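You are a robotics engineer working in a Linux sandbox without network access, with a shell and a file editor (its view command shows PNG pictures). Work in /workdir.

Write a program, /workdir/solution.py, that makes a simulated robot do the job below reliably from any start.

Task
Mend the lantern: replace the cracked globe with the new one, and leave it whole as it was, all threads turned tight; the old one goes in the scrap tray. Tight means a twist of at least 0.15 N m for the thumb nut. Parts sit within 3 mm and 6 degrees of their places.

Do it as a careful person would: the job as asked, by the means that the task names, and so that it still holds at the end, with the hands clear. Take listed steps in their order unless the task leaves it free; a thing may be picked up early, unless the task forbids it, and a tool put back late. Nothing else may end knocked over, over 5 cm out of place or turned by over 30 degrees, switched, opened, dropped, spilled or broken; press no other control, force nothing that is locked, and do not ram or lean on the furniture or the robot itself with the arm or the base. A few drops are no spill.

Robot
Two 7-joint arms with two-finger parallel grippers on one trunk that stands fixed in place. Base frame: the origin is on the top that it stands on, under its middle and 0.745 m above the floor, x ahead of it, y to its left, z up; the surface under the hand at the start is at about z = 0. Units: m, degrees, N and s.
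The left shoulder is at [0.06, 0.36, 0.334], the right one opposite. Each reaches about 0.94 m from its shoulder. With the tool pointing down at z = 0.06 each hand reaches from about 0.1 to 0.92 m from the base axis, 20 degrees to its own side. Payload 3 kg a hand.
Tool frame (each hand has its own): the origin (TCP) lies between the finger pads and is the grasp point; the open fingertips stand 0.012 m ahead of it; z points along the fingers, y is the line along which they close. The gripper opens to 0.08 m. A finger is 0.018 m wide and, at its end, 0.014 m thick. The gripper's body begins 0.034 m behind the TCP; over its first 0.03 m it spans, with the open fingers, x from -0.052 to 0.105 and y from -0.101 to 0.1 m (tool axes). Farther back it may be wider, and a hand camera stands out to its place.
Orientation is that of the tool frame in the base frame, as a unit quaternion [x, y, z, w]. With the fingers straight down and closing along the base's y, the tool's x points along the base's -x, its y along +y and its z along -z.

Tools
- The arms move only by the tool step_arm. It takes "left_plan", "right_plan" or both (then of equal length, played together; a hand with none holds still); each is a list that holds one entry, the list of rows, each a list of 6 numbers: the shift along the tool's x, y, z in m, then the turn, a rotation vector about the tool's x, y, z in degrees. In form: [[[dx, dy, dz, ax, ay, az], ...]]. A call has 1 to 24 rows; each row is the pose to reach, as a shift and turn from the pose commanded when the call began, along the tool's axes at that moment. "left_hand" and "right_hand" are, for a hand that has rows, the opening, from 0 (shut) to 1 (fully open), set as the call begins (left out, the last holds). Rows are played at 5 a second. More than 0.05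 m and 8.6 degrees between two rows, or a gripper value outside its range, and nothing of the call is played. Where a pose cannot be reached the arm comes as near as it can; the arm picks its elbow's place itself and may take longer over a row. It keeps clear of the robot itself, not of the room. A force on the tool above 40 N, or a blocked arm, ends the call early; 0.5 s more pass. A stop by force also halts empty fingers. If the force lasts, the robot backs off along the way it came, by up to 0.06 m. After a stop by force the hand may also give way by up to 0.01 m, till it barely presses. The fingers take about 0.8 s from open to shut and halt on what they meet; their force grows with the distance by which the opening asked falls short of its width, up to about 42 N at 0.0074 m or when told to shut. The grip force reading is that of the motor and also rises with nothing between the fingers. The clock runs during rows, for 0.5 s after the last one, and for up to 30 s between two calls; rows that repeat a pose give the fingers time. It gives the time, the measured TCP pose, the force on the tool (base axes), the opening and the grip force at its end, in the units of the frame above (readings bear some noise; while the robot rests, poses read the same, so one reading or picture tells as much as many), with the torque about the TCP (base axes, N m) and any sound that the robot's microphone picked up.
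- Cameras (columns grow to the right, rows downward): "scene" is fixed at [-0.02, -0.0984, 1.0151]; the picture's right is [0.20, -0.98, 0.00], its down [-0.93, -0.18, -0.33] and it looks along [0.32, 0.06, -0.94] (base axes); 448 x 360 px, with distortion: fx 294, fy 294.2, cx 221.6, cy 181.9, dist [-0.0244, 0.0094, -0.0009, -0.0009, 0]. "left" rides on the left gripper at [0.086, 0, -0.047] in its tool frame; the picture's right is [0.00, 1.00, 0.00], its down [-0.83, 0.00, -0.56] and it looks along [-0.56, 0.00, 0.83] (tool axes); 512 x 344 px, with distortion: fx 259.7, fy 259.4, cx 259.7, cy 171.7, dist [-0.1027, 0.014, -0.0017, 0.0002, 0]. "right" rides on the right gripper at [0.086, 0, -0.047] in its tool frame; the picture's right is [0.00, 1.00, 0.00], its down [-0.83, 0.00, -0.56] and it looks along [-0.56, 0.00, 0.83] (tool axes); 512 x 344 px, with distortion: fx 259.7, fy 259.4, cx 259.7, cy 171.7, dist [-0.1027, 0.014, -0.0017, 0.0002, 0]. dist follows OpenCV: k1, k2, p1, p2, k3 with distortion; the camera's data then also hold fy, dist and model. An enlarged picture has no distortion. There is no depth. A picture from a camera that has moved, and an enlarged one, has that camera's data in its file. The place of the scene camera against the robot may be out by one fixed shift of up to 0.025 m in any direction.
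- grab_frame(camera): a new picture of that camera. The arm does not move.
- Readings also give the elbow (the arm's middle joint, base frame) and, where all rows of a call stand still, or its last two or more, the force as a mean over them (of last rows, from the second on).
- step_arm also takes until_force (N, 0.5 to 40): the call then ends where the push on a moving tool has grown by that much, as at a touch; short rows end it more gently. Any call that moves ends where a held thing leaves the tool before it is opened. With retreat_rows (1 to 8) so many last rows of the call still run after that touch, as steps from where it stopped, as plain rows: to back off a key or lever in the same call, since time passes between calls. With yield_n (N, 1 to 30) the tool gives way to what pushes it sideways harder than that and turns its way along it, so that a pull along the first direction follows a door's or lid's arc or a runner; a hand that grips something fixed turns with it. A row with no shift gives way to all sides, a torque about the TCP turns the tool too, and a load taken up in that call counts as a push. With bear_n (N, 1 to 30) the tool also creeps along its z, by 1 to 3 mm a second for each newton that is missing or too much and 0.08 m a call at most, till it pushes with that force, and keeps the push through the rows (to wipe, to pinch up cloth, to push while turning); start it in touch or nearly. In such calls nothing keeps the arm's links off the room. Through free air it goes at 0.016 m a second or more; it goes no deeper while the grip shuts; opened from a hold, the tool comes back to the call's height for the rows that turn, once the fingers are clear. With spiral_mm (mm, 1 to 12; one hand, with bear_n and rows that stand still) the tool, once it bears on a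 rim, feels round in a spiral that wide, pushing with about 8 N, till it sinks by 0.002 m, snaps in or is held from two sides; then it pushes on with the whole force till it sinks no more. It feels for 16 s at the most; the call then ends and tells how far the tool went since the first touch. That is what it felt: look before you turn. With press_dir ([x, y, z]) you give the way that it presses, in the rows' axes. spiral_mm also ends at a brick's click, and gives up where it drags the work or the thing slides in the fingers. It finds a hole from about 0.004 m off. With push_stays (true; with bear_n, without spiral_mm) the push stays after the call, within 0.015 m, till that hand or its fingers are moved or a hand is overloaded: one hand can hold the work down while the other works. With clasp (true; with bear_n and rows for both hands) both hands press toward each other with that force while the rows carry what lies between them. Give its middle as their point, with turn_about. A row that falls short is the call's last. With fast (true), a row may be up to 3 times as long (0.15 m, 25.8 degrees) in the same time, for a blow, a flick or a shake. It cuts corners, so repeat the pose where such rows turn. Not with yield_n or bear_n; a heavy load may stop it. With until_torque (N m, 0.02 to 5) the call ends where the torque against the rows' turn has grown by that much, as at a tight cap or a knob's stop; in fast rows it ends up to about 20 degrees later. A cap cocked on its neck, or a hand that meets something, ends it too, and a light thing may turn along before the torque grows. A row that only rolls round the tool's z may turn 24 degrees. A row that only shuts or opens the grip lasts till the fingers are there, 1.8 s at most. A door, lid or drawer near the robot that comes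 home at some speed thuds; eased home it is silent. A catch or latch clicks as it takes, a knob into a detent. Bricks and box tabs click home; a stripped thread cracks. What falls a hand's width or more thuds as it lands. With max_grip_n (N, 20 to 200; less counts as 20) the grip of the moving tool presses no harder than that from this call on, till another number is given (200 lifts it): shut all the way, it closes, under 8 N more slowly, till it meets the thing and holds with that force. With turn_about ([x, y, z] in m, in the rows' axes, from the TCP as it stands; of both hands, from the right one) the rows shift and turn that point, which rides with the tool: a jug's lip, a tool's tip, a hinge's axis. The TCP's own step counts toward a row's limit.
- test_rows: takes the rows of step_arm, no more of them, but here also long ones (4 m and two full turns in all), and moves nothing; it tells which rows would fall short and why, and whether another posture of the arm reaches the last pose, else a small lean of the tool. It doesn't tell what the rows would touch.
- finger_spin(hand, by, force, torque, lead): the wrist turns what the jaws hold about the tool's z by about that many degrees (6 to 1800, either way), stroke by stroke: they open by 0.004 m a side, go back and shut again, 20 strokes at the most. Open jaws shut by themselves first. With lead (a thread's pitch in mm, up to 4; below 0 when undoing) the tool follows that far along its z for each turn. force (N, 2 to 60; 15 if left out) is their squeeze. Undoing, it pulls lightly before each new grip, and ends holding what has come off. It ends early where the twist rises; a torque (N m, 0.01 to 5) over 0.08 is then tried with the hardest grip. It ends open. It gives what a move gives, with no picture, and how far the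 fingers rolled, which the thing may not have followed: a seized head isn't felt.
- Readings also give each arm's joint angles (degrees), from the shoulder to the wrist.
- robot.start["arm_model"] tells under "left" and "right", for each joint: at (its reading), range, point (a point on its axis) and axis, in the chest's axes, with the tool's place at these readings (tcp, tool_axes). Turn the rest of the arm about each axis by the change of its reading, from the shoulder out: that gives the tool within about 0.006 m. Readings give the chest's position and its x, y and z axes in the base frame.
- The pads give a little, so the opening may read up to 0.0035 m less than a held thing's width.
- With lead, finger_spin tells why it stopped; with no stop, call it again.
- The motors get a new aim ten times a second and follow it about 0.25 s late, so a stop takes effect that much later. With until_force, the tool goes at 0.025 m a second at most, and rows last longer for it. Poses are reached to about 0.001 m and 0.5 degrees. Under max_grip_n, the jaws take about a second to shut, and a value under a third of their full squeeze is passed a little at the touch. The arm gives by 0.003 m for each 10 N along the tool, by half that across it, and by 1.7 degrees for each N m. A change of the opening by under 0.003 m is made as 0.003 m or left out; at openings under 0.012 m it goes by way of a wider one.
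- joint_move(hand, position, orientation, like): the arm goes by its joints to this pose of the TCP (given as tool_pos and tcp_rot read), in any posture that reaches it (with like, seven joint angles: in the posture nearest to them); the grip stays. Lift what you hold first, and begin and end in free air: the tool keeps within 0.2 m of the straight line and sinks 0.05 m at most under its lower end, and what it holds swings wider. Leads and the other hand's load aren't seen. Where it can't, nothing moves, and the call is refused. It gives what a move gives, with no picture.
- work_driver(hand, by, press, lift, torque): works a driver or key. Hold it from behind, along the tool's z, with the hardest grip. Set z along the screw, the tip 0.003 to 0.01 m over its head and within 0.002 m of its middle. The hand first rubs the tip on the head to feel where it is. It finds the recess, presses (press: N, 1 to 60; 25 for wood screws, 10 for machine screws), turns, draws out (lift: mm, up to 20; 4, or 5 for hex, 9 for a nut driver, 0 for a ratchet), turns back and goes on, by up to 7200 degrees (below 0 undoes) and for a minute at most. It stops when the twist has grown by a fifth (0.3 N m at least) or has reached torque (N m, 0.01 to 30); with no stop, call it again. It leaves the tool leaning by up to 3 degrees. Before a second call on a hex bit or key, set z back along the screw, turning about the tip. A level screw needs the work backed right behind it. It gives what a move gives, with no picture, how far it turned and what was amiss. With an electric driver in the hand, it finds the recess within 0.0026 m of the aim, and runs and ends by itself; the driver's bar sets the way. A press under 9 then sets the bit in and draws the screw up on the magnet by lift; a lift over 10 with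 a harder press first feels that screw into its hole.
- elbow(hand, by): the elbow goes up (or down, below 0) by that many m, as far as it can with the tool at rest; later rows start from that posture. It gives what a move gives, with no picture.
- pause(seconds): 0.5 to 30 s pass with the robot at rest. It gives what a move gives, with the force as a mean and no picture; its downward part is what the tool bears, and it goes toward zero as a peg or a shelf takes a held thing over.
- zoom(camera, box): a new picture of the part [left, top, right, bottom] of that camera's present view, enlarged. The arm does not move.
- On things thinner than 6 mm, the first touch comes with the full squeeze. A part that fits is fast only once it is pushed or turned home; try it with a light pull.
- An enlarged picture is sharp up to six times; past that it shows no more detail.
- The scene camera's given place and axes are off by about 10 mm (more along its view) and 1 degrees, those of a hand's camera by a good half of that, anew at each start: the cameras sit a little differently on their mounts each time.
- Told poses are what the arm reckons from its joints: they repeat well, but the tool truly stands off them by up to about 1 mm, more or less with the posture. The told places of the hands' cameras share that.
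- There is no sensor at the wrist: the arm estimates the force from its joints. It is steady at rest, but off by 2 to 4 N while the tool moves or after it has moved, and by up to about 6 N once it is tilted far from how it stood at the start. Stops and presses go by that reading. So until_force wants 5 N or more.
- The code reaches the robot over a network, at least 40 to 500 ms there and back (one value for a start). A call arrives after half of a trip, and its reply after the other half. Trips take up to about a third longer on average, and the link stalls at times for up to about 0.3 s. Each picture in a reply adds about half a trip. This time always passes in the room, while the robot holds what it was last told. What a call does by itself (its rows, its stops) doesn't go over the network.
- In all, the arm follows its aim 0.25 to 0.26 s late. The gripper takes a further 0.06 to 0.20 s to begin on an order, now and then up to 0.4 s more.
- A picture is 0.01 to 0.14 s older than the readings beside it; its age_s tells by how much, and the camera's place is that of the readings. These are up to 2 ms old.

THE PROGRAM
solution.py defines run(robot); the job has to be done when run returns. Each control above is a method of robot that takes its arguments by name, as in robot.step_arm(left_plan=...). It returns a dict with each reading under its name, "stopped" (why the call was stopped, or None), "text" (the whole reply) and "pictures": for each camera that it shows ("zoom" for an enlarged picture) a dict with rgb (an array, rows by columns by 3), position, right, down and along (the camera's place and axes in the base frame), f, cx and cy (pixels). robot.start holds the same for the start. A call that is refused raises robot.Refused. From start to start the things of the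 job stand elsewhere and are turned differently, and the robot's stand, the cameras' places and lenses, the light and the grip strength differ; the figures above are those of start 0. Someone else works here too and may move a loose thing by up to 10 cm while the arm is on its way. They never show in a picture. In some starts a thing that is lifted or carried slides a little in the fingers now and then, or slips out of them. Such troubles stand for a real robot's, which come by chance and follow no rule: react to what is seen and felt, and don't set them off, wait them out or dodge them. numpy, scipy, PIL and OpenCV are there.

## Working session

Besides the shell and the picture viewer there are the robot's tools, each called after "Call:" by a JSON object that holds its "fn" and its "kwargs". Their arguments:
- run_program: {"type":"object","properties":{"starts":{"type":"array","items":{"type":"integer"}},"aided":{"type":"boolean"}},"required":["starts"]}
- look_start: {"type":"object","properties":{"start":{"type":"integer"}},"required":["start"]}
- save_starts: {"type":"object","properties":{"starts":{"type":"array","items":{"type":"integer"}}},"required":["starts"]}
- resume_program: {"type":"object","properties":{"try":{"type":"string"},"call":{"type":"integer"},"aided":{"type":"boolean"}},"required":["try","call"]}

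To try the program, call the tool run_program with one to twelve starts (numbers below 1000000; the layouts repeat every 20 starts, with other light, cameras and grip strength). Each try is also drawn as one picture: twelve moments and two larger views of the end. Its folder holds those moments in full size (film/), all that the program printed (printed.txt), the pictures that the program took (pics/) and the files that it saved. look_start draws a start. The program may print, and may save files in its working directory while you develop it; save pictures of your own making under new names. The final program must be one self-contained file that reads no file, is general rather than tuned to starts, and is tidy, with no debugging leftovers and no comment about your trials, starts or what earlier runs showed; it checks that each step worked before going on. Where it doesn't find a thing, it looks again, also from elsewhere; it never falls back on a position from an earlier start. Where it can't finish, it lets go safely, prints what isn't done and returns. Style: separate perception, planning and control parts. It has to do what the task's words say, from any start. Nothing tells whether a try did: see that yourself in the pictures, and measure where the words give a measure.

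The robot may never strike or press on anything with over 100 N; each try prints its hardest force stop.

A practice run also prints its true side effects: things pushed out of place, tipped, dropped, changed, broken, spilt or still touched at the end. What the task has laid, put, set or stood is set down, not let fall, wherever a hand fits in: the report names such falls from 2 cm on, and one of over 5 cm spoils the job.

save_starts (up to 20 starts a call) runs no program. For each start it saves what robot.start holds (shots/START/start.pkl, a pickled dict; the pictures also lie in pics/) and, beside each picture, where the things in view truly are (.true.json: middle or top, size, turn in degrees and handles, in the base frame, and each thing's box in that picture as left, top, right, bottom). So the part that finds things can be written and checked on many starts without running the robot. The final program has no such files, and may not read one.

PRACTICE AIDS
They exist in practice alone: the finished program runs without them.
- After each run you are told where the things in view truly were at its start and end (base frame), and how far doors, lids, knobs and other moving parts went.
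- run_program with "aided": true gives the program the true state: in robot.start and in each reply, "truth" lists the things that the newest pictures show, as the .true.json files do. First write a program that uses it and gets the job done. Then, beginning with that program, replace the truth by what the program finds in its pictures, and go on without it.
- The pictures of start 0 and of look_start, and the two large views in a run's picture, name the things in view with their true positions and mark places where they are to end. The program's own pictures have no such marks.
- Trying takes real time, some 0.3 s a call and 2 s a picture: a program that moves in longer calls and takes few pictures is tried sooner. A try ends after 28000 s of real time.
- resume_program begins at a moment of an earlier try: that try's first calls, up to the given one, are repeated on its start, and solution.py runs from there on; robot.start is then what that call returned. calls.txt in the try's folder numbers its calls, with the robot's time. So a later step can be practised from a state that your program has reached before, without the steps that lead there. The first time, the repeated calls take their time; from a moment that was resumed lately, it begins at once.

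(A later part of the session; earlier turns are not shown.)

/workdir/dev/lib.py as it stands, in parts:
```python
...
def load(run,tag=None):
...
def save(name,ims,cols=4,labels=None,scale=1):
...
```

View /workdir/my/s219.png

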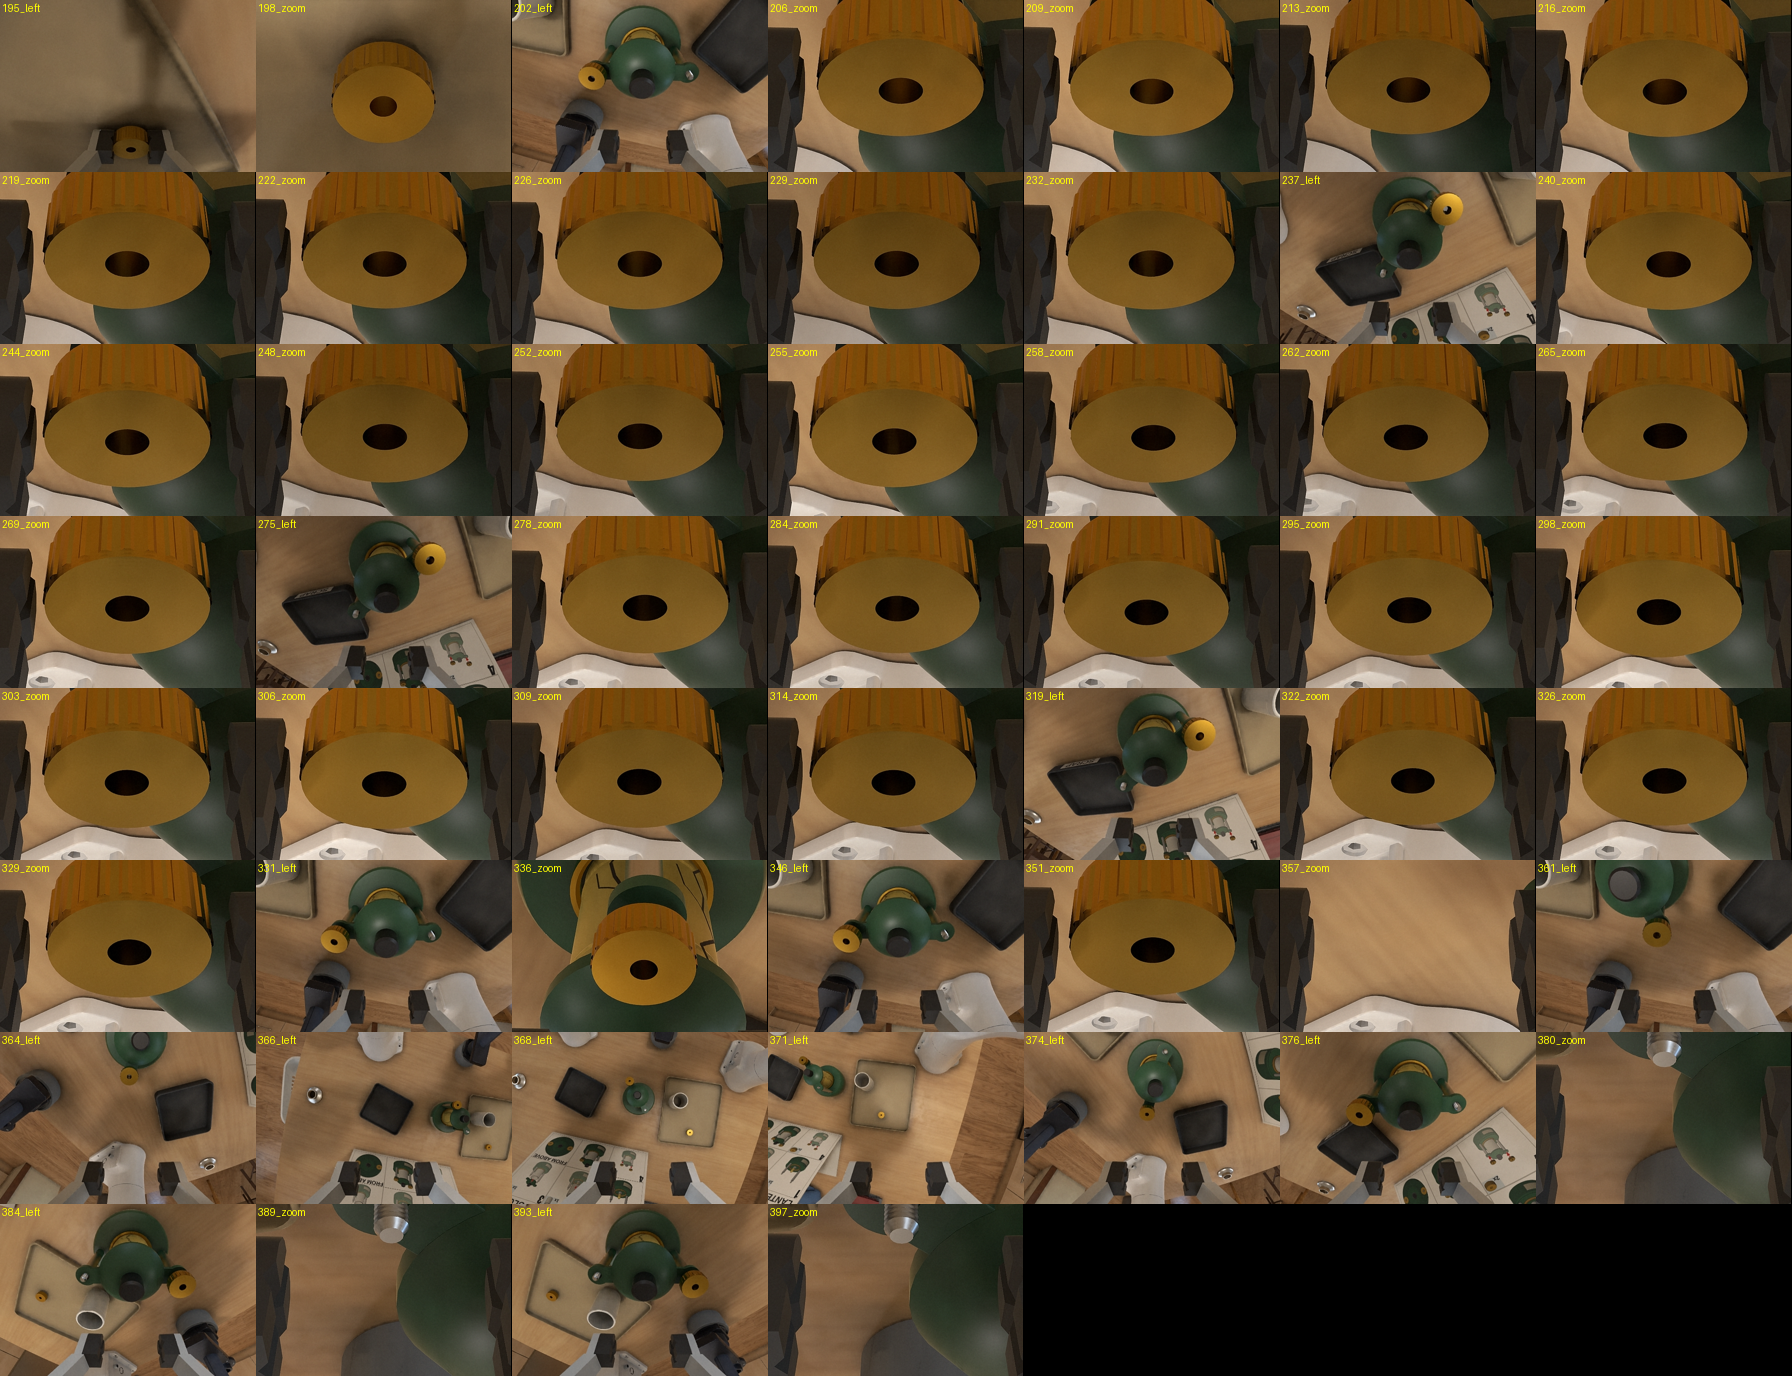

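```bash
cd /workdir; sed -n 286,330p runs/028_start219/calls.txt | tr '\n' ';'; echo; for n in 322 326 329 331 336 346 351 357 361; do f=$(ls runs/028_start219/pics/${n}_*.json); python3 -c "
import json,sys
d=json.load(open('$f')); print('$n',{k:v for k,v in d.items() if k in ('position','along','age_s','clock','right')})"; done; cat src/30_arm.py
```

```text
286 522.7 s step_arm;287 523.0 s grab_frame;288 523.6 s test_rows;289 527.0 s step_arm;290 529.3 s step_arm;291 529.6 s zoom;292 531.4 s step_arm;293 534.9 s step_arm;294 536.4 s step_arm;295 537.6 s step_arm;296 539.1 s step_arm;297 540.8 s step_arm;298 542.0 s step_arm;299 543.9 s step_arm;300 547.3 s step_arm;301 547.7 s grab_frame;302 548.4 s test_rows;303 550.6 s step_arm;304 554.1 s step_arm;305 554.4 s zoom;306 555.9 s step_arm;307 557.2 s step_arm;308 558.4 s step_arm;309 561.0 s step_arm;310 563.7 s step_arm;311 564.0 s zoom;312 565.8 s step_arm;313 567.5 s step_arm;314 569.8 s step_arm;315 570.2 s grab_frame;316 571.0 s test_rows;317 573.3 s step_arm;318 573.6 s grab_frame;319 579.6 s step_arm;320 579.9 s grab_frame;321 582.5 s step_arm;322 582.9 s grab_frame;323 585.5 s step_arm;324 585.9 s grab_frame;325 586.6 s test_rows;326 591.3 s step_arm;327 591.6 s grab_frame;328 595.9 s step_arm;329 596.3 s grab_frame;330 597.0 s test_rows;
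322 {'position': [0.2611, 0.0489, 0.2049], 'right': [0.8793, -0.4762, 0.0021], 'along': [-0.2668, -0.4963, -0.8261], 'age_s': 0.025}
326 {'position': [0.2619, 0.0494, 0.2056], 'right': [0.8833, -0.4688, 0.0009], 'along': [-0.2655, -0.5018, -0.8232], 'age_s': 0.046}
329 {'position': [0.2617, 0.0493, 0.2066], 'right': [0.8826, -0.4702, -0.0003], 'along': [-0.263, -0.4931, -0.8293], 'age_s': 0.024}
331 {'position': [0.3001, -0.0502, 0.2544], 'right': [0.3368, -0.9416, 0.0056], 'along': [-0.5281, -0.1938, -0.8268], 'age_s': 0.021}
336 {'position': [0.1935, 0.0548, 0.2343], 'right': [0.9448, 0.3277, -0.0036], 'along': [0.1815, -0.5324, -0.8268], 'age_s': 0.052}
346 {'position': [0.2985, -0.0505, 0.2544], 'right': [0.3241, -0.946, 0.0011], 'along': [-0.5271, -0.1817, -0.8302], 'age_s': 0.024}
351 {'position': [0.2628, 0.049, 0.205], 'right': [0.8746, -0.4848, 0.0036], 'along': [-0.2702, -0.4936, -0.8266], 'age_s': 0.031}
357 {'position': [0.2632, 0.0497, 0.2055], 'right': [0.8744, -0.4851, 0.0039], 'along': [-0.2692, -0.4919, -0.8279], 'age_s': 0.033}
361 {'position': [0.2995, -0.0494, 0.2543], 'right': [0.3262, -0.9453, -0.0003], 'along': [-0.5331, -0.1837, -0.8259], 'age_s': 0.044}

# ======================================================================================
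# Control
# ======================================================================================

class Arm:
    """One arm with its gripper and camera. A pose is a TCP position with a yaw and a pitch (see tool_axes)."""

    def __init__(self, robot, name):
        self.robot, self.name, self.reply = robot, name, robot.start
        self.side = 1 if name == "left" else -1
        self.model, self.chest = robot.start["arm_model"][name], np.array(robot.start["chest position"])
        self.shoulder = (self.chest + self.model["point"][0])[:2]
        self.other_shoulder = self.shoulder * [1, -1]
        self.lens = robot.start["pictures"][name]
        camera_axes = Rotation.from_matrix(np.c_[self.lens["right"], self.lens["down"], self.lens["along"]]).as_matrix()
        self.mount = Mount(self.pose.inverse() @ Pose(np.array(self.lens["position"]), camera_axes))
        self.wood = None        # the table's colour in this camera
        self.table = self.held = None
        self.take_over()

    def reading(self, key):
        return self.reply[f"{self.name}_{key}"]

    @property
    def pose(self):
        return Pose(np.array(self.reading("tool_pos")), Rotation.from_quat(self.reading("tcp_rot")).as_matrix())

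    @property
    def gap(self):
        return self.reading("finger_gap")

    @property
    def force(self):
        return np.array(self.reading("ft_force"))

    @property
    def twist(self):
        return self.reading("ft_torque")[2]

    @property
    def hang(self):
        """How far the fingers, or what they hold, reach below the TCP."""
        return self.held.in_hand.position[2] + self.held.kind.height if self.held else FINGERTIP

    def azimuth(self, position):
        return bearing(position[:2] - self.shoulder)

    def take_over(self):
        """Takes the measured pose for the commanded one, after a call that ended elsewhere than asked."""
        self.aim, self.aim_axes = self.pose
        rough = self.azimuth(self.aim) + self.side * self.reading("joint angles")[6]
        self.yaw = rough + wrap(bearing(self.aim_axes[:, 1]) - 90 - rough)
        self.pitch = math.degrees(math.asin(np.clip(self.aim_axes[2, 0], -1, 1)))

    def path(self, goals, step, turn):
        """Poses, one for each row, along straight lines through the goals."""
        poses, last = [], np.r_[self.aim, self.yaw, self.pitch]
        for goal in goals:
            change = goal - last
            near = min(length(pose[:2] - self.other_shoulder) for pose in (last, goal)) < 0.25
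            rows = max(length(change[:3]) / min(step, 0.018 if near else 1), length(change[3:]) / turn)
            poses += list(np.linspace(last, goal, 1 + max(1, math.ceil(rows - 1e-6)))[1:])
            last = goal
        return poses

    def rows(self, poses):
        shifts = [self.aim_axes.T @ (pose[:3] - self.aim) for pose in poses]
        turns = [Rotation.from_matrix(self.aim_axes.T @ tool_axes(*pose[3:])).as_rotvec(degrees=True) for pose in poses]
        turns = [turn * (1 - 360 / length(turn)) if abs(pose[3] - self.yaw) > 180 else turn for pose, turn in zip(poses, turns)]
        return [[float(value) for value in np.r_[shift, turn]] for shift, turn in zip(shifts, turns)]

    def goal(self, position=None, yaw=None, pitch=None):
        return np.r_[self.aim if position is None else position,
                     self.yaw if yaw is None else yaw, self.pitch if pitch is None else pitch]

    def play(self, poses, opening=None, **options):
        """Plays poses as rows. Returns why it stopped early, or None."""
        if opening is not None:
            options[f"{self.name}_hand"] = float(np.clip(opening / 0.08, 0, 1))
        while poses:
            count = next((i for i, pose in enumerate(poses[:24]) if abs(pose[3] - self.yaw) > 150), 24)
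            part, poses = poses[:count], poses[count:]
            self.reply = self.robot.step_arm(**{f"{self.name}_plan": [self.rows(part)]}, **options)
            options.pop(f"{self.name}_hand", None)
            self.aim, (self.yaw, self.pitch) = part[-1][:3].copy(), part[-1][3:]
            self.aim_axes = tool_axes(self.yaw, self.pitch)
            stop = self.reply["stopped"] or next((key for key in self.reply if "out of reach" in key), None)
            debug_move(self, stop)  # DEBUG
            if stop:
                self.take_over()
            if self.held and ("left the tool" in str(stop) or not self.holds(self.held)):
                raise Slip(f"the {self.held.name} slipped out of the fingers")
            if stop:
                return stop
        return None

    def move(self, *goals, step=0.045, turn=8.0, wait=0, settle=0, **options):
        poses = self.path(goals, step, turn)
        return self.play([self.goal()] * wait + poses + poses[-1:] * settle, **options)

    def trim(self):
        """In free air: learns from the measured pose where the commanded one truly is."""
        position, axes = self.pose
        self.aim = self.aim + 0.7 * (position - self.aim)
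        slant = Rotation.from_matrix(self.aim_axes.T @ axes).as_rotvec(degrees=True)
        self.aim_axes = self.aim_axes @ rotation(0.5 * slant)

    def grip(self, opening, **options):
        return self.play([self.goal()], opening=opening, **options)

    def look(self, points=None):
        """A picture from the hand camera; enlarged round the given points."""
        if points is None:
            picture = self.robot.grab_frame(camera=self.name)["pictures"][self.name]
        else:
            whole = View(self.lens, self.pose, self.mount.pose(), self.gap)
            pixels, size = whole.project(points), np.array([whole.width, whole.height])
            low, high = np.clip(pixels.min(0), 0, size), np.clip(pixels.max(0), 0, size)
            half = size * np.clip(np.max((high - low) / size), 0.2, 1.0) / 2
            middle = np.clip((low + high) / 2, half, size - half)
            box = [int(round(value)) for value in np.r_[middle - half, middle + half]]
            picture = self.robot.zoom(camera=self.name, box=box)["pictures"]["zoom"]
        debug_view(self, picture)  # DEBUG
        return View(picture, self.pose, self.mount.pose(), self.gap)

    def posture(self, angles):
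        """Goes by the joints to a posture."""
        position, axes = np.array(self.model["tcp"]), np.array(self.model["tool_axes"])
        for joint in reversed(range(7)):
            turn = rotation(np.array(self.model["axis"][joint]) * (angles[joint] - self.model["at"][joint]))
            position, axes = self.model["point"][joint] + turn @ (position - self.model["point"][joint]), turn @ axes
        self.reply = self.robot.joint_move(hand=self.name, position=(self.chest + position).tolist(),
                                           orientation=Rotation.from_matrix(axes).as_quat().tolist(),
                                           like=[float(angle) for angle in angles])
        debug_move(self, self.reply["stopped"])  # DEBUG
        self.take_over()

    def reaches(self, goals):
        reply = self.robot.test_rows(**{f"{self.name}_plan": [self.rows(goals)]})
        if "fall short" in reply["text"]: log("   test", goals[-1], reply["text"][:200])  # DEBUG
        return not any("fall short" in key for key in reply)

    def go(self, *goals, **options):
        """A move that has to arrive."""
        stop = self.move(*goals, **options)
        if stop:
            raise Trouble(f"the {self.name} arm was stopped: {stop}")

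    def holds(self, part):
        return abs(self.gap - part.kind.width) < 0.004

    def legs(self, position, yaw, pitch, height):
        """Goals that lead to a pose: up to the height, across with room for the shoulder, and down."""
        height = max(height, min(self.aim[2], position[2]))
        first, last = self.goal(at(self.aim, max(height, self.aim[2]))), self.goal(at(position, max(height, position[2])), yaw, pitch)
        middle = (first + last) / 2
        middle[:2] = self.shoulder + heading(self.azimuth(middle)) * max(length(middle[:2] - self.shoulder), NEAR_REACH)
        goals = [first] * bool(first[2] > self.aim[2] + 0.002) + [middle, last]
        return goals + [self.goal(position, yaw, pitch)] * bool(last[2] > position[2] + 0.002)

    def route(self, position, yaw, pitch=0.0, height=0.0):
        """As legs, but over the top of the leaflet's stand where they would graze it on the way."""
        goals = self.legs(position, yaw, pitch, height)
        if self.table:
            poses = [self.goal()] + self.path(goals, 0.03, 15.0)
            gaps = [self.table.stand_gap(hand_points(pose[:3], *pose[3:])) for pose in poses]
            if min(gaps) < min(0.015, gaps[0] - 0.005, gaps[-1] - 0.005):
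                log("   over the stand", goals[-1], min(gaps))  # DEBUG
                return self.legs(position, yaw, pitch, max(height, STAND_TOP + 0.025 + self.hang))
        return goals

    def travel(self, position, yaw, pitch=0.0, height=0.0, **options):
        self.go(*self.route(position, yaw, pitch, height), settle=1, **options)
        self.trim()

    def centre_on(self, position, yaw=None, pitch=None, tolerance=0.0006):
        """Small corrections in free air, till the tool stands at the pose; its height may be out by twice the tolerance."""
        for _ in range(3):
            if length((self.pose.position - position) * [1, 1, 0.5]) < tolerance and yaw is None:
                return
            self.go(self.goal(position, yaw, pitch), step=0.003, settle=1)
            self.aim, yaw = self.pose.position, None

    def lower(self, position):
        """Goes down where the way should be free, so slowly that a touch is no blow. A light push may be a false reading."""
        for _ in range(2):
            before = self.aim[2]
            stop = self.move(self.goal(position), step=0.0025, settle=1, until_force=10)
            if not stop:
                return self.trim()
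            if "as much as was asked" not in stop or before - self.aim[2] < 0.002:
                break
        raise Trouble(f"something is in the way of the {self.name} hand")

    def touch_down(self, z):
        """Goes slowly down till the tool bears, to a little below z at most. Returns whether it bears."""
        return "force" in str(self.move(self.goal(at(self.aim, z - 0.005)), step=0.0007, until_force=5))

    def escape(self, z):
        """Goes gently up to a height; where the robot itself is in the way, at a slant."""
        away = at(heading(bearing(self.aim[:2] - self.other_shoulder)), 0)
        for slant in (0.0, 0.25, 0.5):
            way = max(z - self.aim[2], 0.0)
            if not self.move(self.goal(self.aim + way * (UP + slant * away)), step=0.015, settle=1):
                return

    def rise(self, z):
        if self.aim[2] < z - 0.002:
            self.go(self.goal(at(self.aim, z)), step=0.03)
```

```bash
cd /workdir; python3 - <<'E'
from PIL import Image, ImageDraw
sel=['331_left','336_zoom','346_left','351_zoom','357_zoom','361_left']
W,H=600,403
im=Image.new('RGB',(W*3,H*2))
d=ImageDraw.Draw(im)
for i,f in enumerate(sel):
    p=Image.open(f'runs/028_start219/pics/{f}.png').convert('RGB'); p=p.resize((W,int(W*p.height/p.width)))
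    im.paste(p,(i%3*W,i//3*H)); d.text((i%3*W+2,i//3*H+2),f,fill=(255,255,0))
im.save('my/s219b.png')
E
ls runs/028_start219/film
```

```text
00_0s.png
01_28s.png
02_63s.png
03_86s.png
04_113s.png
05_143s.png
06_203s.png
07_253s.png
08_320s.png
09_399s.png
10_554s.png
11_650s.png
```

View /workdir/my/s219b.png

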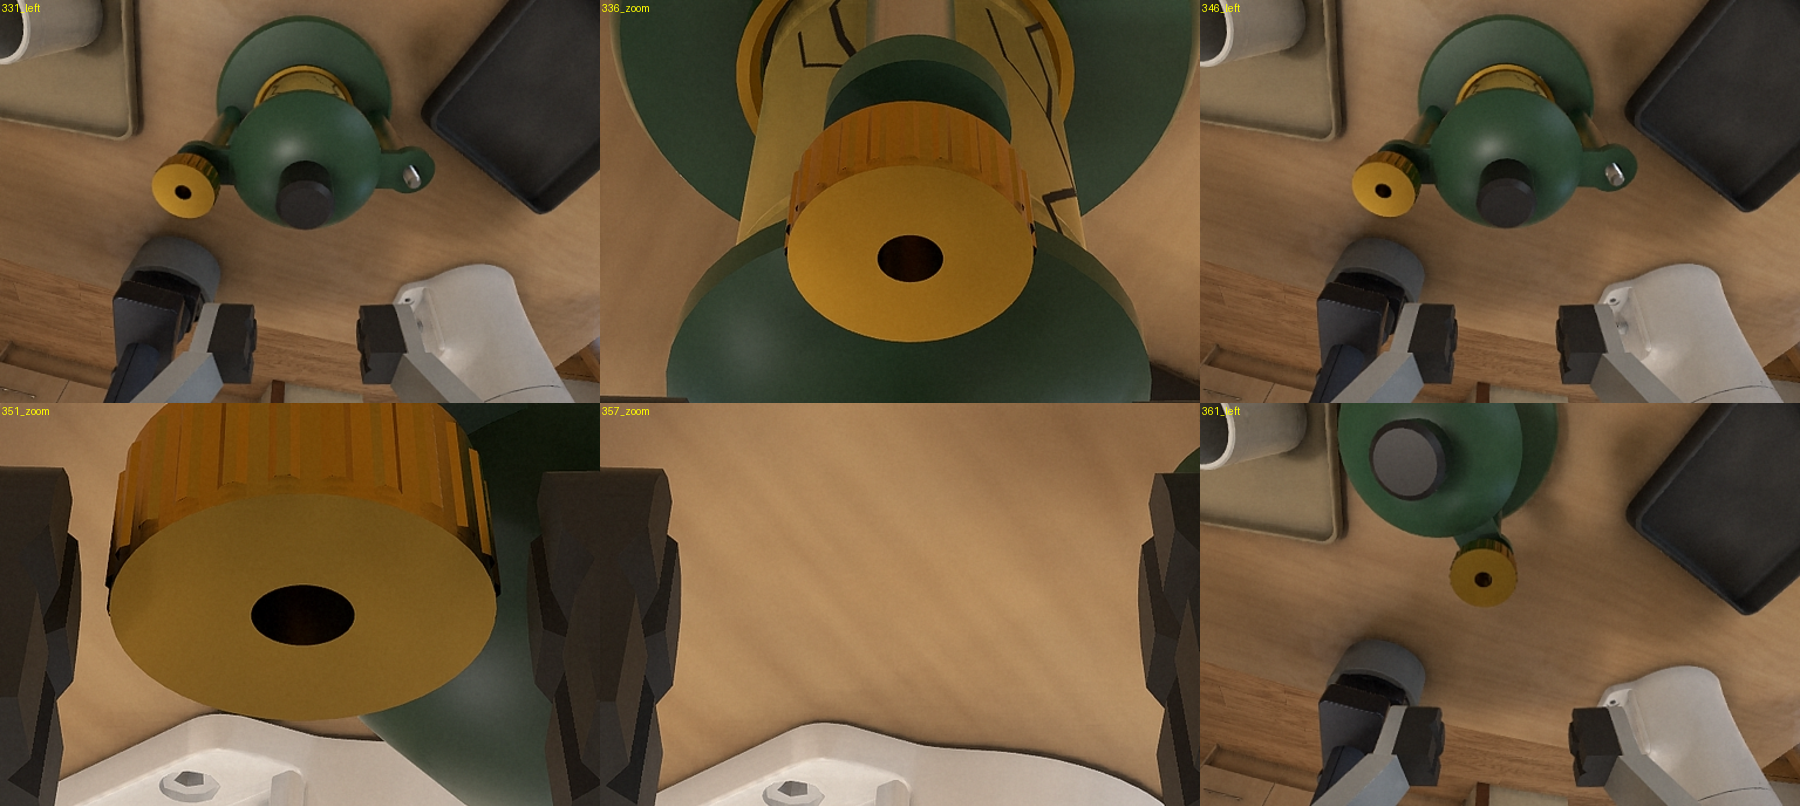

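```bash
cd /workdir; cp solution.py proven_028.py; cat > solution.py <<'E'
def run(robot):
    s = robot.start
    print(s["text"][:1500])
    for cam in ("left", "scene"):
        r = robot.grab_frame(camera=cam)
        for t in r.get("truth", []):
            if any(k in str(t.get("name", "")) for k in ("nut", "lantern", "cracked")):
                print(cam, {k: v for k, v in t.items() if k not in ("box",)})
E
```

```text
(no output)
```

Call:
{"fn": "resume_program", "kwargs": {"try": "028_start219", "call": 309, "aided": true}}

```text
start 219: the program ran to its end; ended at 562 s after 2 calls; force stops 0; side effects: lantern nut1 is still touched; picture: runs/029_start219/film.png
truly, at the start (base frame, m): lantern base middle [0.235, -0.069, 0.071], turned -80.0 degrees; new globe middle [0.245, 0.117, 0.042], turned 27.0 degrees; lantern hood middle [0.235, -0.069, 0.143], turned -80.0 degrees; thumb nut middle [0.227, -0.022, 0.139], turned -80.0 degrees; thumb nut middle [0.243, -0.116, 0.139], turned -80.0 degrees; cracked globe middle [0.235, -0.069, 0.09], turned -80.0 degrees; scrap tray top [0.31, -0.263, 0.004], turned -103.0 degrees; leaflet middle [0.586, -0.136, 0.133], turned -86.0 degrees; scrap tray middle [0.31, -0.263, 0.015], turned -103.0 degrees; small tier middle [0.33, -0.57, 0.013], turned -93.0 degrees; parts tray middle [0.273, 0.191, 0.008], turned -82.0 degrees; folded red shorts middle [0.846, 0.257, 0.024], turned 91.0 degrees
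truly, at the end (base frame, m): lantern base middle [0.283, -0.019, 0.08], turned 18.0 degrees; new globe middle [0.245, 0.117, 0.042], turned 27.0 degrees; lantern hood middle [0.271, -0.013, 0.15], turned 17.0 degrees; thumb nut middle [0.225, -0.028, 0.146], turned -70.0 degrees; thumb nut middle [0.35, 0.207, 0.011], turned 76.0 degrees; cracked globe middle [0.28, -0.017, 0.098], turned 17.0 degrees; scrap tray top [0.31, -0.263, 0.004], turned -103.0 degrees; parts tray middle [0.273, 0.19, 0.008], turned -82.0 degrees; scrap tray middle [0.31, -0.263, 0.015], turned -103.0 degrees; leaflet middle [0.586, -0.136, 0.133], turned -86.0 degrees; small tier middle [0.33, -0.57, 0.013], turned -93.0 degrees
clock: 561.0
left_tool_pos: [0.223, -0.0273, 0.1583]
left_tcp_rot: [0.2, 0.98, 0.0, 0.002]
left_ft_force: [2.4, -0.5, 0.5]
left_ft_torque: [-0.3, -0.1, -0.15]
left_finger_gap: 0.0234
left_grasp_force: 40.3
left_joint angles: [33.4, -3.7, 34.5, 152.5, 3.8, 30.5, 41.4]
left_elbow: [0.0739, 0.2952, 0.6542]
right_tool_pos: [0.3669, -0.8088, 0.3327]
right_tcp_rot: [0.08, 0.985, 0.147, 0.04]
right_ft_force: [-0.8, 1.6, 0.4]
right_ft_torque: [-0.25, 0.03, -0.02]
right_finger_gap: 0.0801
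right_grasp_force: 0.1
right_joint angles: [54.6, -15.2, -109.7, 110.0, 0.0, 74.9, -45.1]
right_elbow: [0.06, -0.4949, 0.632]
left joints allow a turn about the tool's z of: [250.0, -80.0]
chest position: [-0.0, -0.0003, 0.3339]
chest axes: [[1.0, 0.0, 0.0], [0.0, 1.0, 0.0], [0.0, 0.0, 1.0]]
left {'name': 'lantern base', 'centre': [0.283, -0.019, 0.08], 'size': [0.12, 0.12, 0.141], 'yaw': 18.0, 'tilt': 11, 'foot_top_z': [-0.006, 0.165]}
left {'name': 'lantern hood', 'centre': [0.271, -0.014, 0.15], 'size': [0.118, 0.068, 0.041], 'yaw': 17.0, 'tilt': 11, 'foot_top_z': [0.118, 0.183]}
left {'name': 'thumb nut', 'centre': [0.225, -0.028, 0.146], 'size': [0.025, 0.025, 0.014], 'yaw': -70.0, 'tilt': 11, 'foot_top_z': [0.136, 0.156]}
left {'name': 'thumb nut', 'centre': [0.35, 0.207, 0.011], 'size': [0.025, 0.025, 0.014], 'yaw': 76.0, 'tilt': 0, 'foot_top_z': [0.004, 0.018]}
left {'name': 'cracked globe', 'centre': [0.28, -0.017, 0.098], 'size': [0.056, 0.056, 0.075], 'yaw': 17.0, 'tilt': 11, 'foot_top_z': [0.054, 0.142]}
scene {'name': 'lantern base', 'centre': [0.283, -0.019, 0.08], 'size': [0.12, 0.12, 0.141], 'yaw': 18.0, 'tilt': 11, 'foot_top_z': [-0.006, 0.165]}
scene {'name': 'lantern hood', 'centre': [0.271, -0.013, 0.15], 'size': [0.118, 0.068, 0.041], 'yaw': 17.0, 'tilt': 11, 'foot_top_z': [0.118, 0.183]}
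scene {'name': 'thumb nut', 'centre': [0.225, -0.028, 0.146], 'size': [0.025, 0.025, 0.014], 'yaw': -70.0, 'tilt': 11, 'foot_top_z': [0.136, 0.156]}
scene {'name': 'thumb nut', 'centre': [0.35, 0.207, 0.011], 'size': [0.025, 0.025, 0.014], 'yaw': 76.0, 'tilt': 0, 'foot_top_z': [0.004, 0.018]}
scene {'name': 'cracked globe', 'centre': [0.28, -0.017, 0.098], 'size': [0.056, 0.056, 0.075], 'yaw': 17.0, 'tilt': 11, 'foot_top_z': [0.054, 0.143]}
```

Call:
{"fn": "resume_program", "kwargs": {"try": "028_start219", "call": 308, "aided": true}}

```text
start 219: the program ran to its end; ended at 560 s after 2 calls; force stops 0; side effects: none; picture: runs/030_start219/film.png
truly, at the start (base frame, m): lantern base middle [0.235, -0.069, 0.071], turned -80.0 degrees; new globe middle [0.245, 0.117, 0.042], turned 27.0 degrees; lantern hood middle [0.235, -0.069, 0.143], turned -80.0 degrees; thumb nut middle [0.227, -0.022, 0.139], turned -80.0 degrees; thumb nut middle [0.243, -0.116, 0.139], turned -80.0 degrees; cracked globe middle [0.235, -0.069, 0.09], turned -80.0 degrees; scrap tray top [0.31, -0.263, 0.004], turned -103.0 degrees; leaflet middle [0.586, -0.136, 0.133], turned -86.0 degrees; scrap tray middle [0.31, -0.263, 0.015], turned -103.0 degrees; small tier middle [0.33, -0.57, 0.013], turned -93.0 degrees; parts tray middle [0.273, 0.191, 0.008], turned -82.0 degrees; folded red shorts middle [0.846, 0.257, 0.024], turned 91.0 degrees
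truly, at the end (base frame, m): lantern base middle [0.237, -0.072, 0.071], turned -72.0 degrees; lantern hood middle [0.238, -0.072, 0.143], turned -72.0 degrees; thumb nut middle [0.222, -0.026, 0.145], turned -160.0 degrees; thumb nut middle [0.35, 0.207, 0.011], turned 76.0 degrees; cracked globe middle [0.238, -0.072, 0.09], turned -72.0 degrees; scrap tray top [0.31, -0.263, 0.004], turned -103.0 degrees; parts tray middle [0.273, 0.19, 0.008], turned -82.0 degrees; scrap tray middle [0.31, -0.263, 0.015], turned -103.0 degrees; leaflet middle [0.586, -0.136, 0.133], turned -86.0 degrees; small tier middle [0.33, -0.57, 0.013], turned -93.0 degrees
clock: 558.4
left_tool_pos: [0.2225, -0.0261, 0.1578]
left_tcp_rot: [0.862, 0.508, 0.001, 0.001]
left_ft_force: [-1.1, 0.2, 1.9]
left_ft_torque: [0.02, -0.3, 0.04]
left_finger_gap: 0.0321
left_grasp_force: 0.1
left_joint angles: [38.4, -3.6, 29.3, 152.7, 3.4, 30.3, -54.2]
left_elbow: [0.0759, 0.2962, 0.6542]
right_tool_pos: [0.367, -0.8088, 0.3327]
right_tcp_rot: [0.08, 0.985, 0.147, 0.04]
right_ft_force: [-0.8, 1.7, 0.4]
right_ft_torque: [-0.26, 0.03, -0.02]
right_finger_gap: 0.0801
right_grasp_force: 0.1
right_joint angles: [54.7, -15.2, -109.7, 110.0, 0.0, 74.9, -45.1]
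right_elbow: [0.06, -0.4949, 0.632]
left joints allow a turn about the tool's z of: [150.0, -170.0]
chest position: [-0.0, -0.0003, 0.3339]
chest axes: [[1.0, 0.0, 0.0], [0.0, 1.0, 0.0], [0.0, 0.0, 1.0]]
left {'name': 'lantern base', 'centre': [0.237, -0.072, 0.071], 'size': [0.12, 0.12, 0.141], 'yaw': -72.0, 'tilt': 0, 'foot_top_z': [0.0, 0.141]}
left {'name': 'lantern hood', 'centre': [0.238, -0.072, 0.143], 'size': [0.118, 0.068, 0.041], 'yaw': -72.0, 'tilt': 0, 'foot_top_z': [0.122, 0.163]}
left {'name': 'thumb nut', 'centre': [0.222, -0.026, 0.145], 'size': [0.025, 0.025, 0.014], 'yaw': -160.0, 'tilt': 0, 'foot_top_z': [0.138, 0.152]}
left {'name': 'thumb nut', 'centre': [0.35, 0.207, 0.011], 'size': [0.025, 0.025, 0.014], 'yaw': 76.0, 'tilt': 0, 'foot_top_z': [0.004, 0.018]}
left {'name': 'cracked globe', 'centre': [0.238, -0.072, 0.09], 'size': [0.056, 0.056, 0.075], 'yaw': -72.0, 'tilt': 0, 'foot_top_z': [0.052, 0.127]}
scene {'name': 'lantern base', 'centre': [0.237, -0.072, 0.071], 'size': [0.12, 0.12, 0.141], 'yaw': -72.0, 'tilt': 0, 'foot_top_z': [0.0, 0.141]}
scene {'name': 'lantern hood', 'centre': [0.238, -0.072, 0.143], 'size': [0.118, 0.068, 0.041], 'yaw': -72.0, 'tilt': 0, 'foot_top_z': [0.122, 0.163]}
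scene {'name': 'thumb nut', 'centre': [0.222, -0.026, 0.145], 'size': [0.025, 0.025, 0.014], 'yaw': -160.0, 'tilt': 0, 'foot_top_z': [0.138, 0.152]}
scene {'name': 'thumb nut', 'centre': [0.35, 0.207, 0.011], 'size': [0.025, 0.025, 0.014], 'yaw': 76.0, 'tilt': 0, 'foot_top_z': [0.004, 0.018]}
scene {'name': 'cracked globe', 'centre': [0.238, -0.072, 0.09], 'size': [0.056, 0.056, 0.075], 'yaw': -72.0, 'tilt': 0, 'foot_top_z': [0.052, 0.127]}
```

Call:
{"fn": "resume_program", "kwargs": {"try": "028_start219", "call": 297, "aided": true}}

```text
start 219: the program ran to its end; ended at 542 s after 2 calls; force stops 0; side effects: lantern nut1 is still touched; picture: runs/031_start219/film.png
truly, at the start (base frame, m): lantern base middle [0.235, -0.069, 0.071], turned -80.0 degrees; new globe middle [0.245, 0.117, 0.042], turned 27.0 degrees; lantern hood middle [0.235, -0.069, 0.143], turned -80.0 degrees; thumb nut middle [0.227, -0.022, 0.139], turned -80.0 degrees; thumb nut middle [0.243, -0.116, 0.139], turned -80.0 degrees; cracked globe middle [0.235, -0.069, 0.09], turned -80.0 degrees; scrap tray top [0.31, -0.263, 0.004], turned -103.0 degrees; leaflet middle [0.586, -0.136, 0.133], turned -86.0 degrees; scrap tray middle [0.31, -0.263, 0.015], turned -103.0 degrees; small tier middle [0.33, -0.57, 0.013], turned -93.0 degrees; parts tray middle [0.273, 0.191, 0.008], turned -82.0 degrees; folded red shorts middle [0.846, 0.257, 0.024], turned 91.0 degrees
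truly, at the end (base frame, m): lantern base middle [0.237, -0.072, 0.071], turned -72.0 degrees; lantern hood middle [0.238, -0.072, 0.143], turned -72.0 degrees; thumb nut middle [0.222, -0.026, 0.145], turned -160.0 degrees; thumb nut middle [0.35, 0.207, 0.011], turned 76.0 degrees; cracked globe middle [0.238, -0.072, 0.09], turned -72.0 degrees; scrap tray top [0.31, -0.263, 0.004], turned -103.0 degrees; parts tray middle [0.273, 0.19, 0.008], turned -82.0 degrees; scrap tray middle [0.31, -0.263, 0.015], turned -103.0 degrees; leaflet middle [0.586, -0.136, 0.133], turned -86.0 degrees; small tier middle [0.33, -0.57, 0.013], turned -93.0 degrees
clock: 540.8
left_tool_pos: [0.2227, -0.0269, 0.1528]
left_tcp_rot: [0.582, 0.813, 0.002, -0.001]
left_ft_force: [-1.4, 2.4, 1.6]
left_ft_torque: [0.07, -0.02, 0.07]
left_finger_gap: 0.024
left_grasp_force: 40.3
left_joint angles: [34.2, -2.6, 33.5, 152.5, 2.7, 29.9, -5.9]
left_elbow: [0.0799, 0.2922, 0.6532]
right_tool_pos: [0.3669, -0.8088, 0.3327]
right_tcp_rot: [0.08, 0.985, 0.147, 0.04]
right_ft_force: [-2.2, -0.4, -0.4]
right_ft_torque: [-0.03, -0.12, -0.04]
right_finger_gap: 0.0801
right_grasp_force: 0.1
right_joint angles: [54.7, -15.2, -109.7, 110.0, 0.1, 74.9, -45.1]
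right_elbow: [0.06, -0.4939, 0.632]
left joints allow a turn about the tool's z of: [200.0, -120.0]
chest position: [-0.0, -0.0003, 0.3339]
chest axes: [[1.0, 0.0, 0.0], [0.0, 1.0, 0.0], [0.0, 0.0, 1.0]]
left {'name': 'lantern base', 'centre': [0.237, -0.072, 0.071], 'size': [0.12, 0.12, 0.141], 'yaw': -72.0, 'tilt': 0, 'foot_top_z': [0.0, 0.141]}
left {'name': 'lantern hood', 'centre': [0.238, -0.072, 0.143], 'size': [0.118, 0.068, 0.041], 'yaw': -72.0, 'tilt': 0, 'foot_top_z': [0.122, 0.163]}
left {'name': 'thumb nut', 'centre': [0.222, -0.026, 0.145], 'size': [0.025, 0.025, 0.014], 'yaw': -160.0, 'tilt': 0, 'foot_top_z': [0.138, 0.152]}
left {'name': 'thumb nut', 'centre': [0.35, 0.207, 0.011], 'size': [0.025, 0.025, 0.014], 'yaw': 76.0, 'tilt': 0, 'foot_top_z': [0.004, 0.018]}
left {'name': 'cracked globe', 'centre': [0.238, -0.072, 0.09], 'size': [0.056, 0.056, 0.075], 'yaw': -72.0, 'tilt': 0, 'foot_top_z': [0.052, 0.127]}
scene {'name': 'lantern base', 'centre': [0.237, -0.072, 0.071], 'size': [0.12, 0.12, 0.141], 'yaw': -72.0, 'tilt': 0, 'foot_top_z': [0.0, 0.141]}
scene {'name': 'lantern hood', 'centre': [0.238, -0.072, 0.143], 'size': [0.118, 0.068, 0.041], 'yaw': -72.0, 'tilt': 0, 'foot_top_z': [0.122, 0.163]}
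scene {'name': 'thumb nut', 'centre': [0.222, -0.026, 0.145], 'size': [0.025, 0.025, 0.014], 'yaw': -160.0, 'tilt': 0, 'foot_top_z': [0.138, 0.152]}
scene {'name': 'thumb nut', 'centre': [0.35, 0.207, 0.011], 'size': [0.025, 0.025, 0.014], 'yaw': 76.0, 'tilt': 0, 'foot_top_z': [0.004, 0.018]}
scene {'name': 'cracked globe', 'centre': [0.238, -0.072, 0.09], 'size': [0.056, 0.056, 0.075], 'yaw': -72.0, 'tilt': 0, 'foot_top_z': [0.052, 0.127]}
```

Call:
{"fn": "resume_program", "kwargs": {"try": "028_start219", "call": 291, "aided": true}}

```text
start 219: the program ran to its end; ended at 531 s after 2 calls; force stops 0; side effects: none; picture: runs/032_start219/film.png
truly, at the start (base frame, m): lantern base middle [0.235, -0.069, 0.071], turned -80.0 degrees; new globe middle [0.245, 0.117, 0.042], turned 27.0 degrees; lantern hood middle [0.235, -0.069, 0.143], turned -80.0 degrees; thumb nut middle [0.227, -0.022, 0.139], turned -80.0 degrees; thumb nut middle [0.243, -0.116, 0.139], turned -80.0 degrees; cracked globe middle [0.235, -0.069, 0.09], turned -80.0 degrees; scrap tray top [0.31, -0.263, 0.004], turned -103.0 degrees; leaflet middle [0.586, -0.136, 0.133], turned -86.0 degrees; scrap tray middle [0.31, -0.263, 0.015], turned -103.0 degrees; small tier middle [0.33, -0.57, 0.013], turned -93.0 degrees; parts tray middle [0.273, 0.191, 0.008], turned -82.0 degrees; folded red shorts middle [0.846, 0.257, 0.024], turned 91.0 degrees
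truly, at the end (base frame, m): lantern base middle [0.237, -0.073, 0.071], turned -72.0 degrees; new globe middle [0.245, 0.117, 0.042], turned 27.0 degrees; lantern hood middle [0.238, -0.073, 0.143], turned -72.0 degrees; thumb nut middle [0.222, -0.028, 0.145], turned -162.0 degrees; thumb nut middle [0.35, 0.207, 0.011], turned 76.0 degrees; cracked globe middle [0.238, -0.073, 0.09], turned -72.0 degrees; scrap tray top [0.31, -0.263, 0.004], turned -103.0 degrees; parts tray middle [0.273, 0.19, 0.008], turned -82.0 degrees; scrap tray middle [0.31, -0.263, 0.015], turned -103.0 degrees; leaflet middle [0.586, -0.136, 0.133], turned -86.0 degrees; small tier middle [0.33, -0.57, 0.013], turned -93.0 degrees
3.64 times; it has an f, cx and cy of its own
left {'name': 'lantern base', 'centre': [0.237, -0.073, 0.071], 'size': [0.12, 0.12, 0.141], 'yaw': -72.0, 'tilt': 0, 'foot_top_z': [0.0, 0.141]}
left {'name': 'lantern hood', 'centre': [0.238, -0.073, 0.143], 'size': [0.118, 0.068, 0.041], 'yaw': -72.0, 'tilt': 0, 'foot_top_z': [0.122, 0.163]}
left {'name': 'thumb nut', 'centre': [0.222, -0.028, 0.145], 'size': [0.025, 0.025, 0.014], 'yaw': -162.0, 'tilt': 0, 'foot_top_z': [0.138, 0.152]}
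left {'name': 'thumb nut', 'centre': [0.35, 0.207, 0.011], 'size': [0.025, 0.025, 0.014], 'yaw': 76.0, 'tilt': 0, 'foot_top_z': [0.004, 0.018]}
left {'name': 'cracked globe', 'centre': [0.238, -0.073, 0.09], 'size': [0.056, 0.056, 0.075], 'yaw': -72.0, 'tilt': 0, 'foot_top_z': [0.052, 0.127]}
scene {'name': 'lantern base', 'centre': [0.237, -0.073, 0.071], 'size': [0.12, 0.12, 0.141], 'yaw': -72.0, 'tilt': 0, 'foot_top_z': [0.0, 0.141]}
scene {'name': 'lantern hood', 'centre': [0.238, -0.073, 0.143], 'size': [0.118, 0.068, 0.041], 'yaw': -72.0, 'tilt': 0, 'foot_top_z': [0.122, 0.163]}
scene {'name': 'thumb nut', 'centre': [0.222, -0.028, 0.145], 'size': [0.025, 0.025, 0.014], 'yaw': -162.0, 'tilt': 0, 'foot_top_z': [0.138, 0.152]}
scene {'name': 'thumb nut', 'centre': [0.35, 0.207, 0.011], 'size': [0.025, 0.025, 0.014], 'yaw': 76.0, 'tilt': 0, 'foot_top_z': [0.004, 0.018]}
scene {'name': 'cracked globe', 'centre': [0.238, -0.073, 0.09], 'size': [0.056, 0.056, 0.075], 'yaw': -72.0, 'tilt': 0, 'foot_top_z': [0.052, 0.127]}
```

```bash
cd /workdir; cat > solution.py <<'E'
def run(robot):
    s = robot.start
    print({k: s.get(k) for k in ("clock", "left_tool_pos", "left_tcp_rot", "left_ft_force", "left_ft_torque", "left_finger_gap")})
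    r = robot.grab_frame(camera="left")
    for t in r.get("truth", []):
        if any(k in str(t.get("name", "")) for k in ("nut", "base")):
            print({k: v for k, v in t.items() if k not in ("box", "size")})
E
```

```text
(no output)
```

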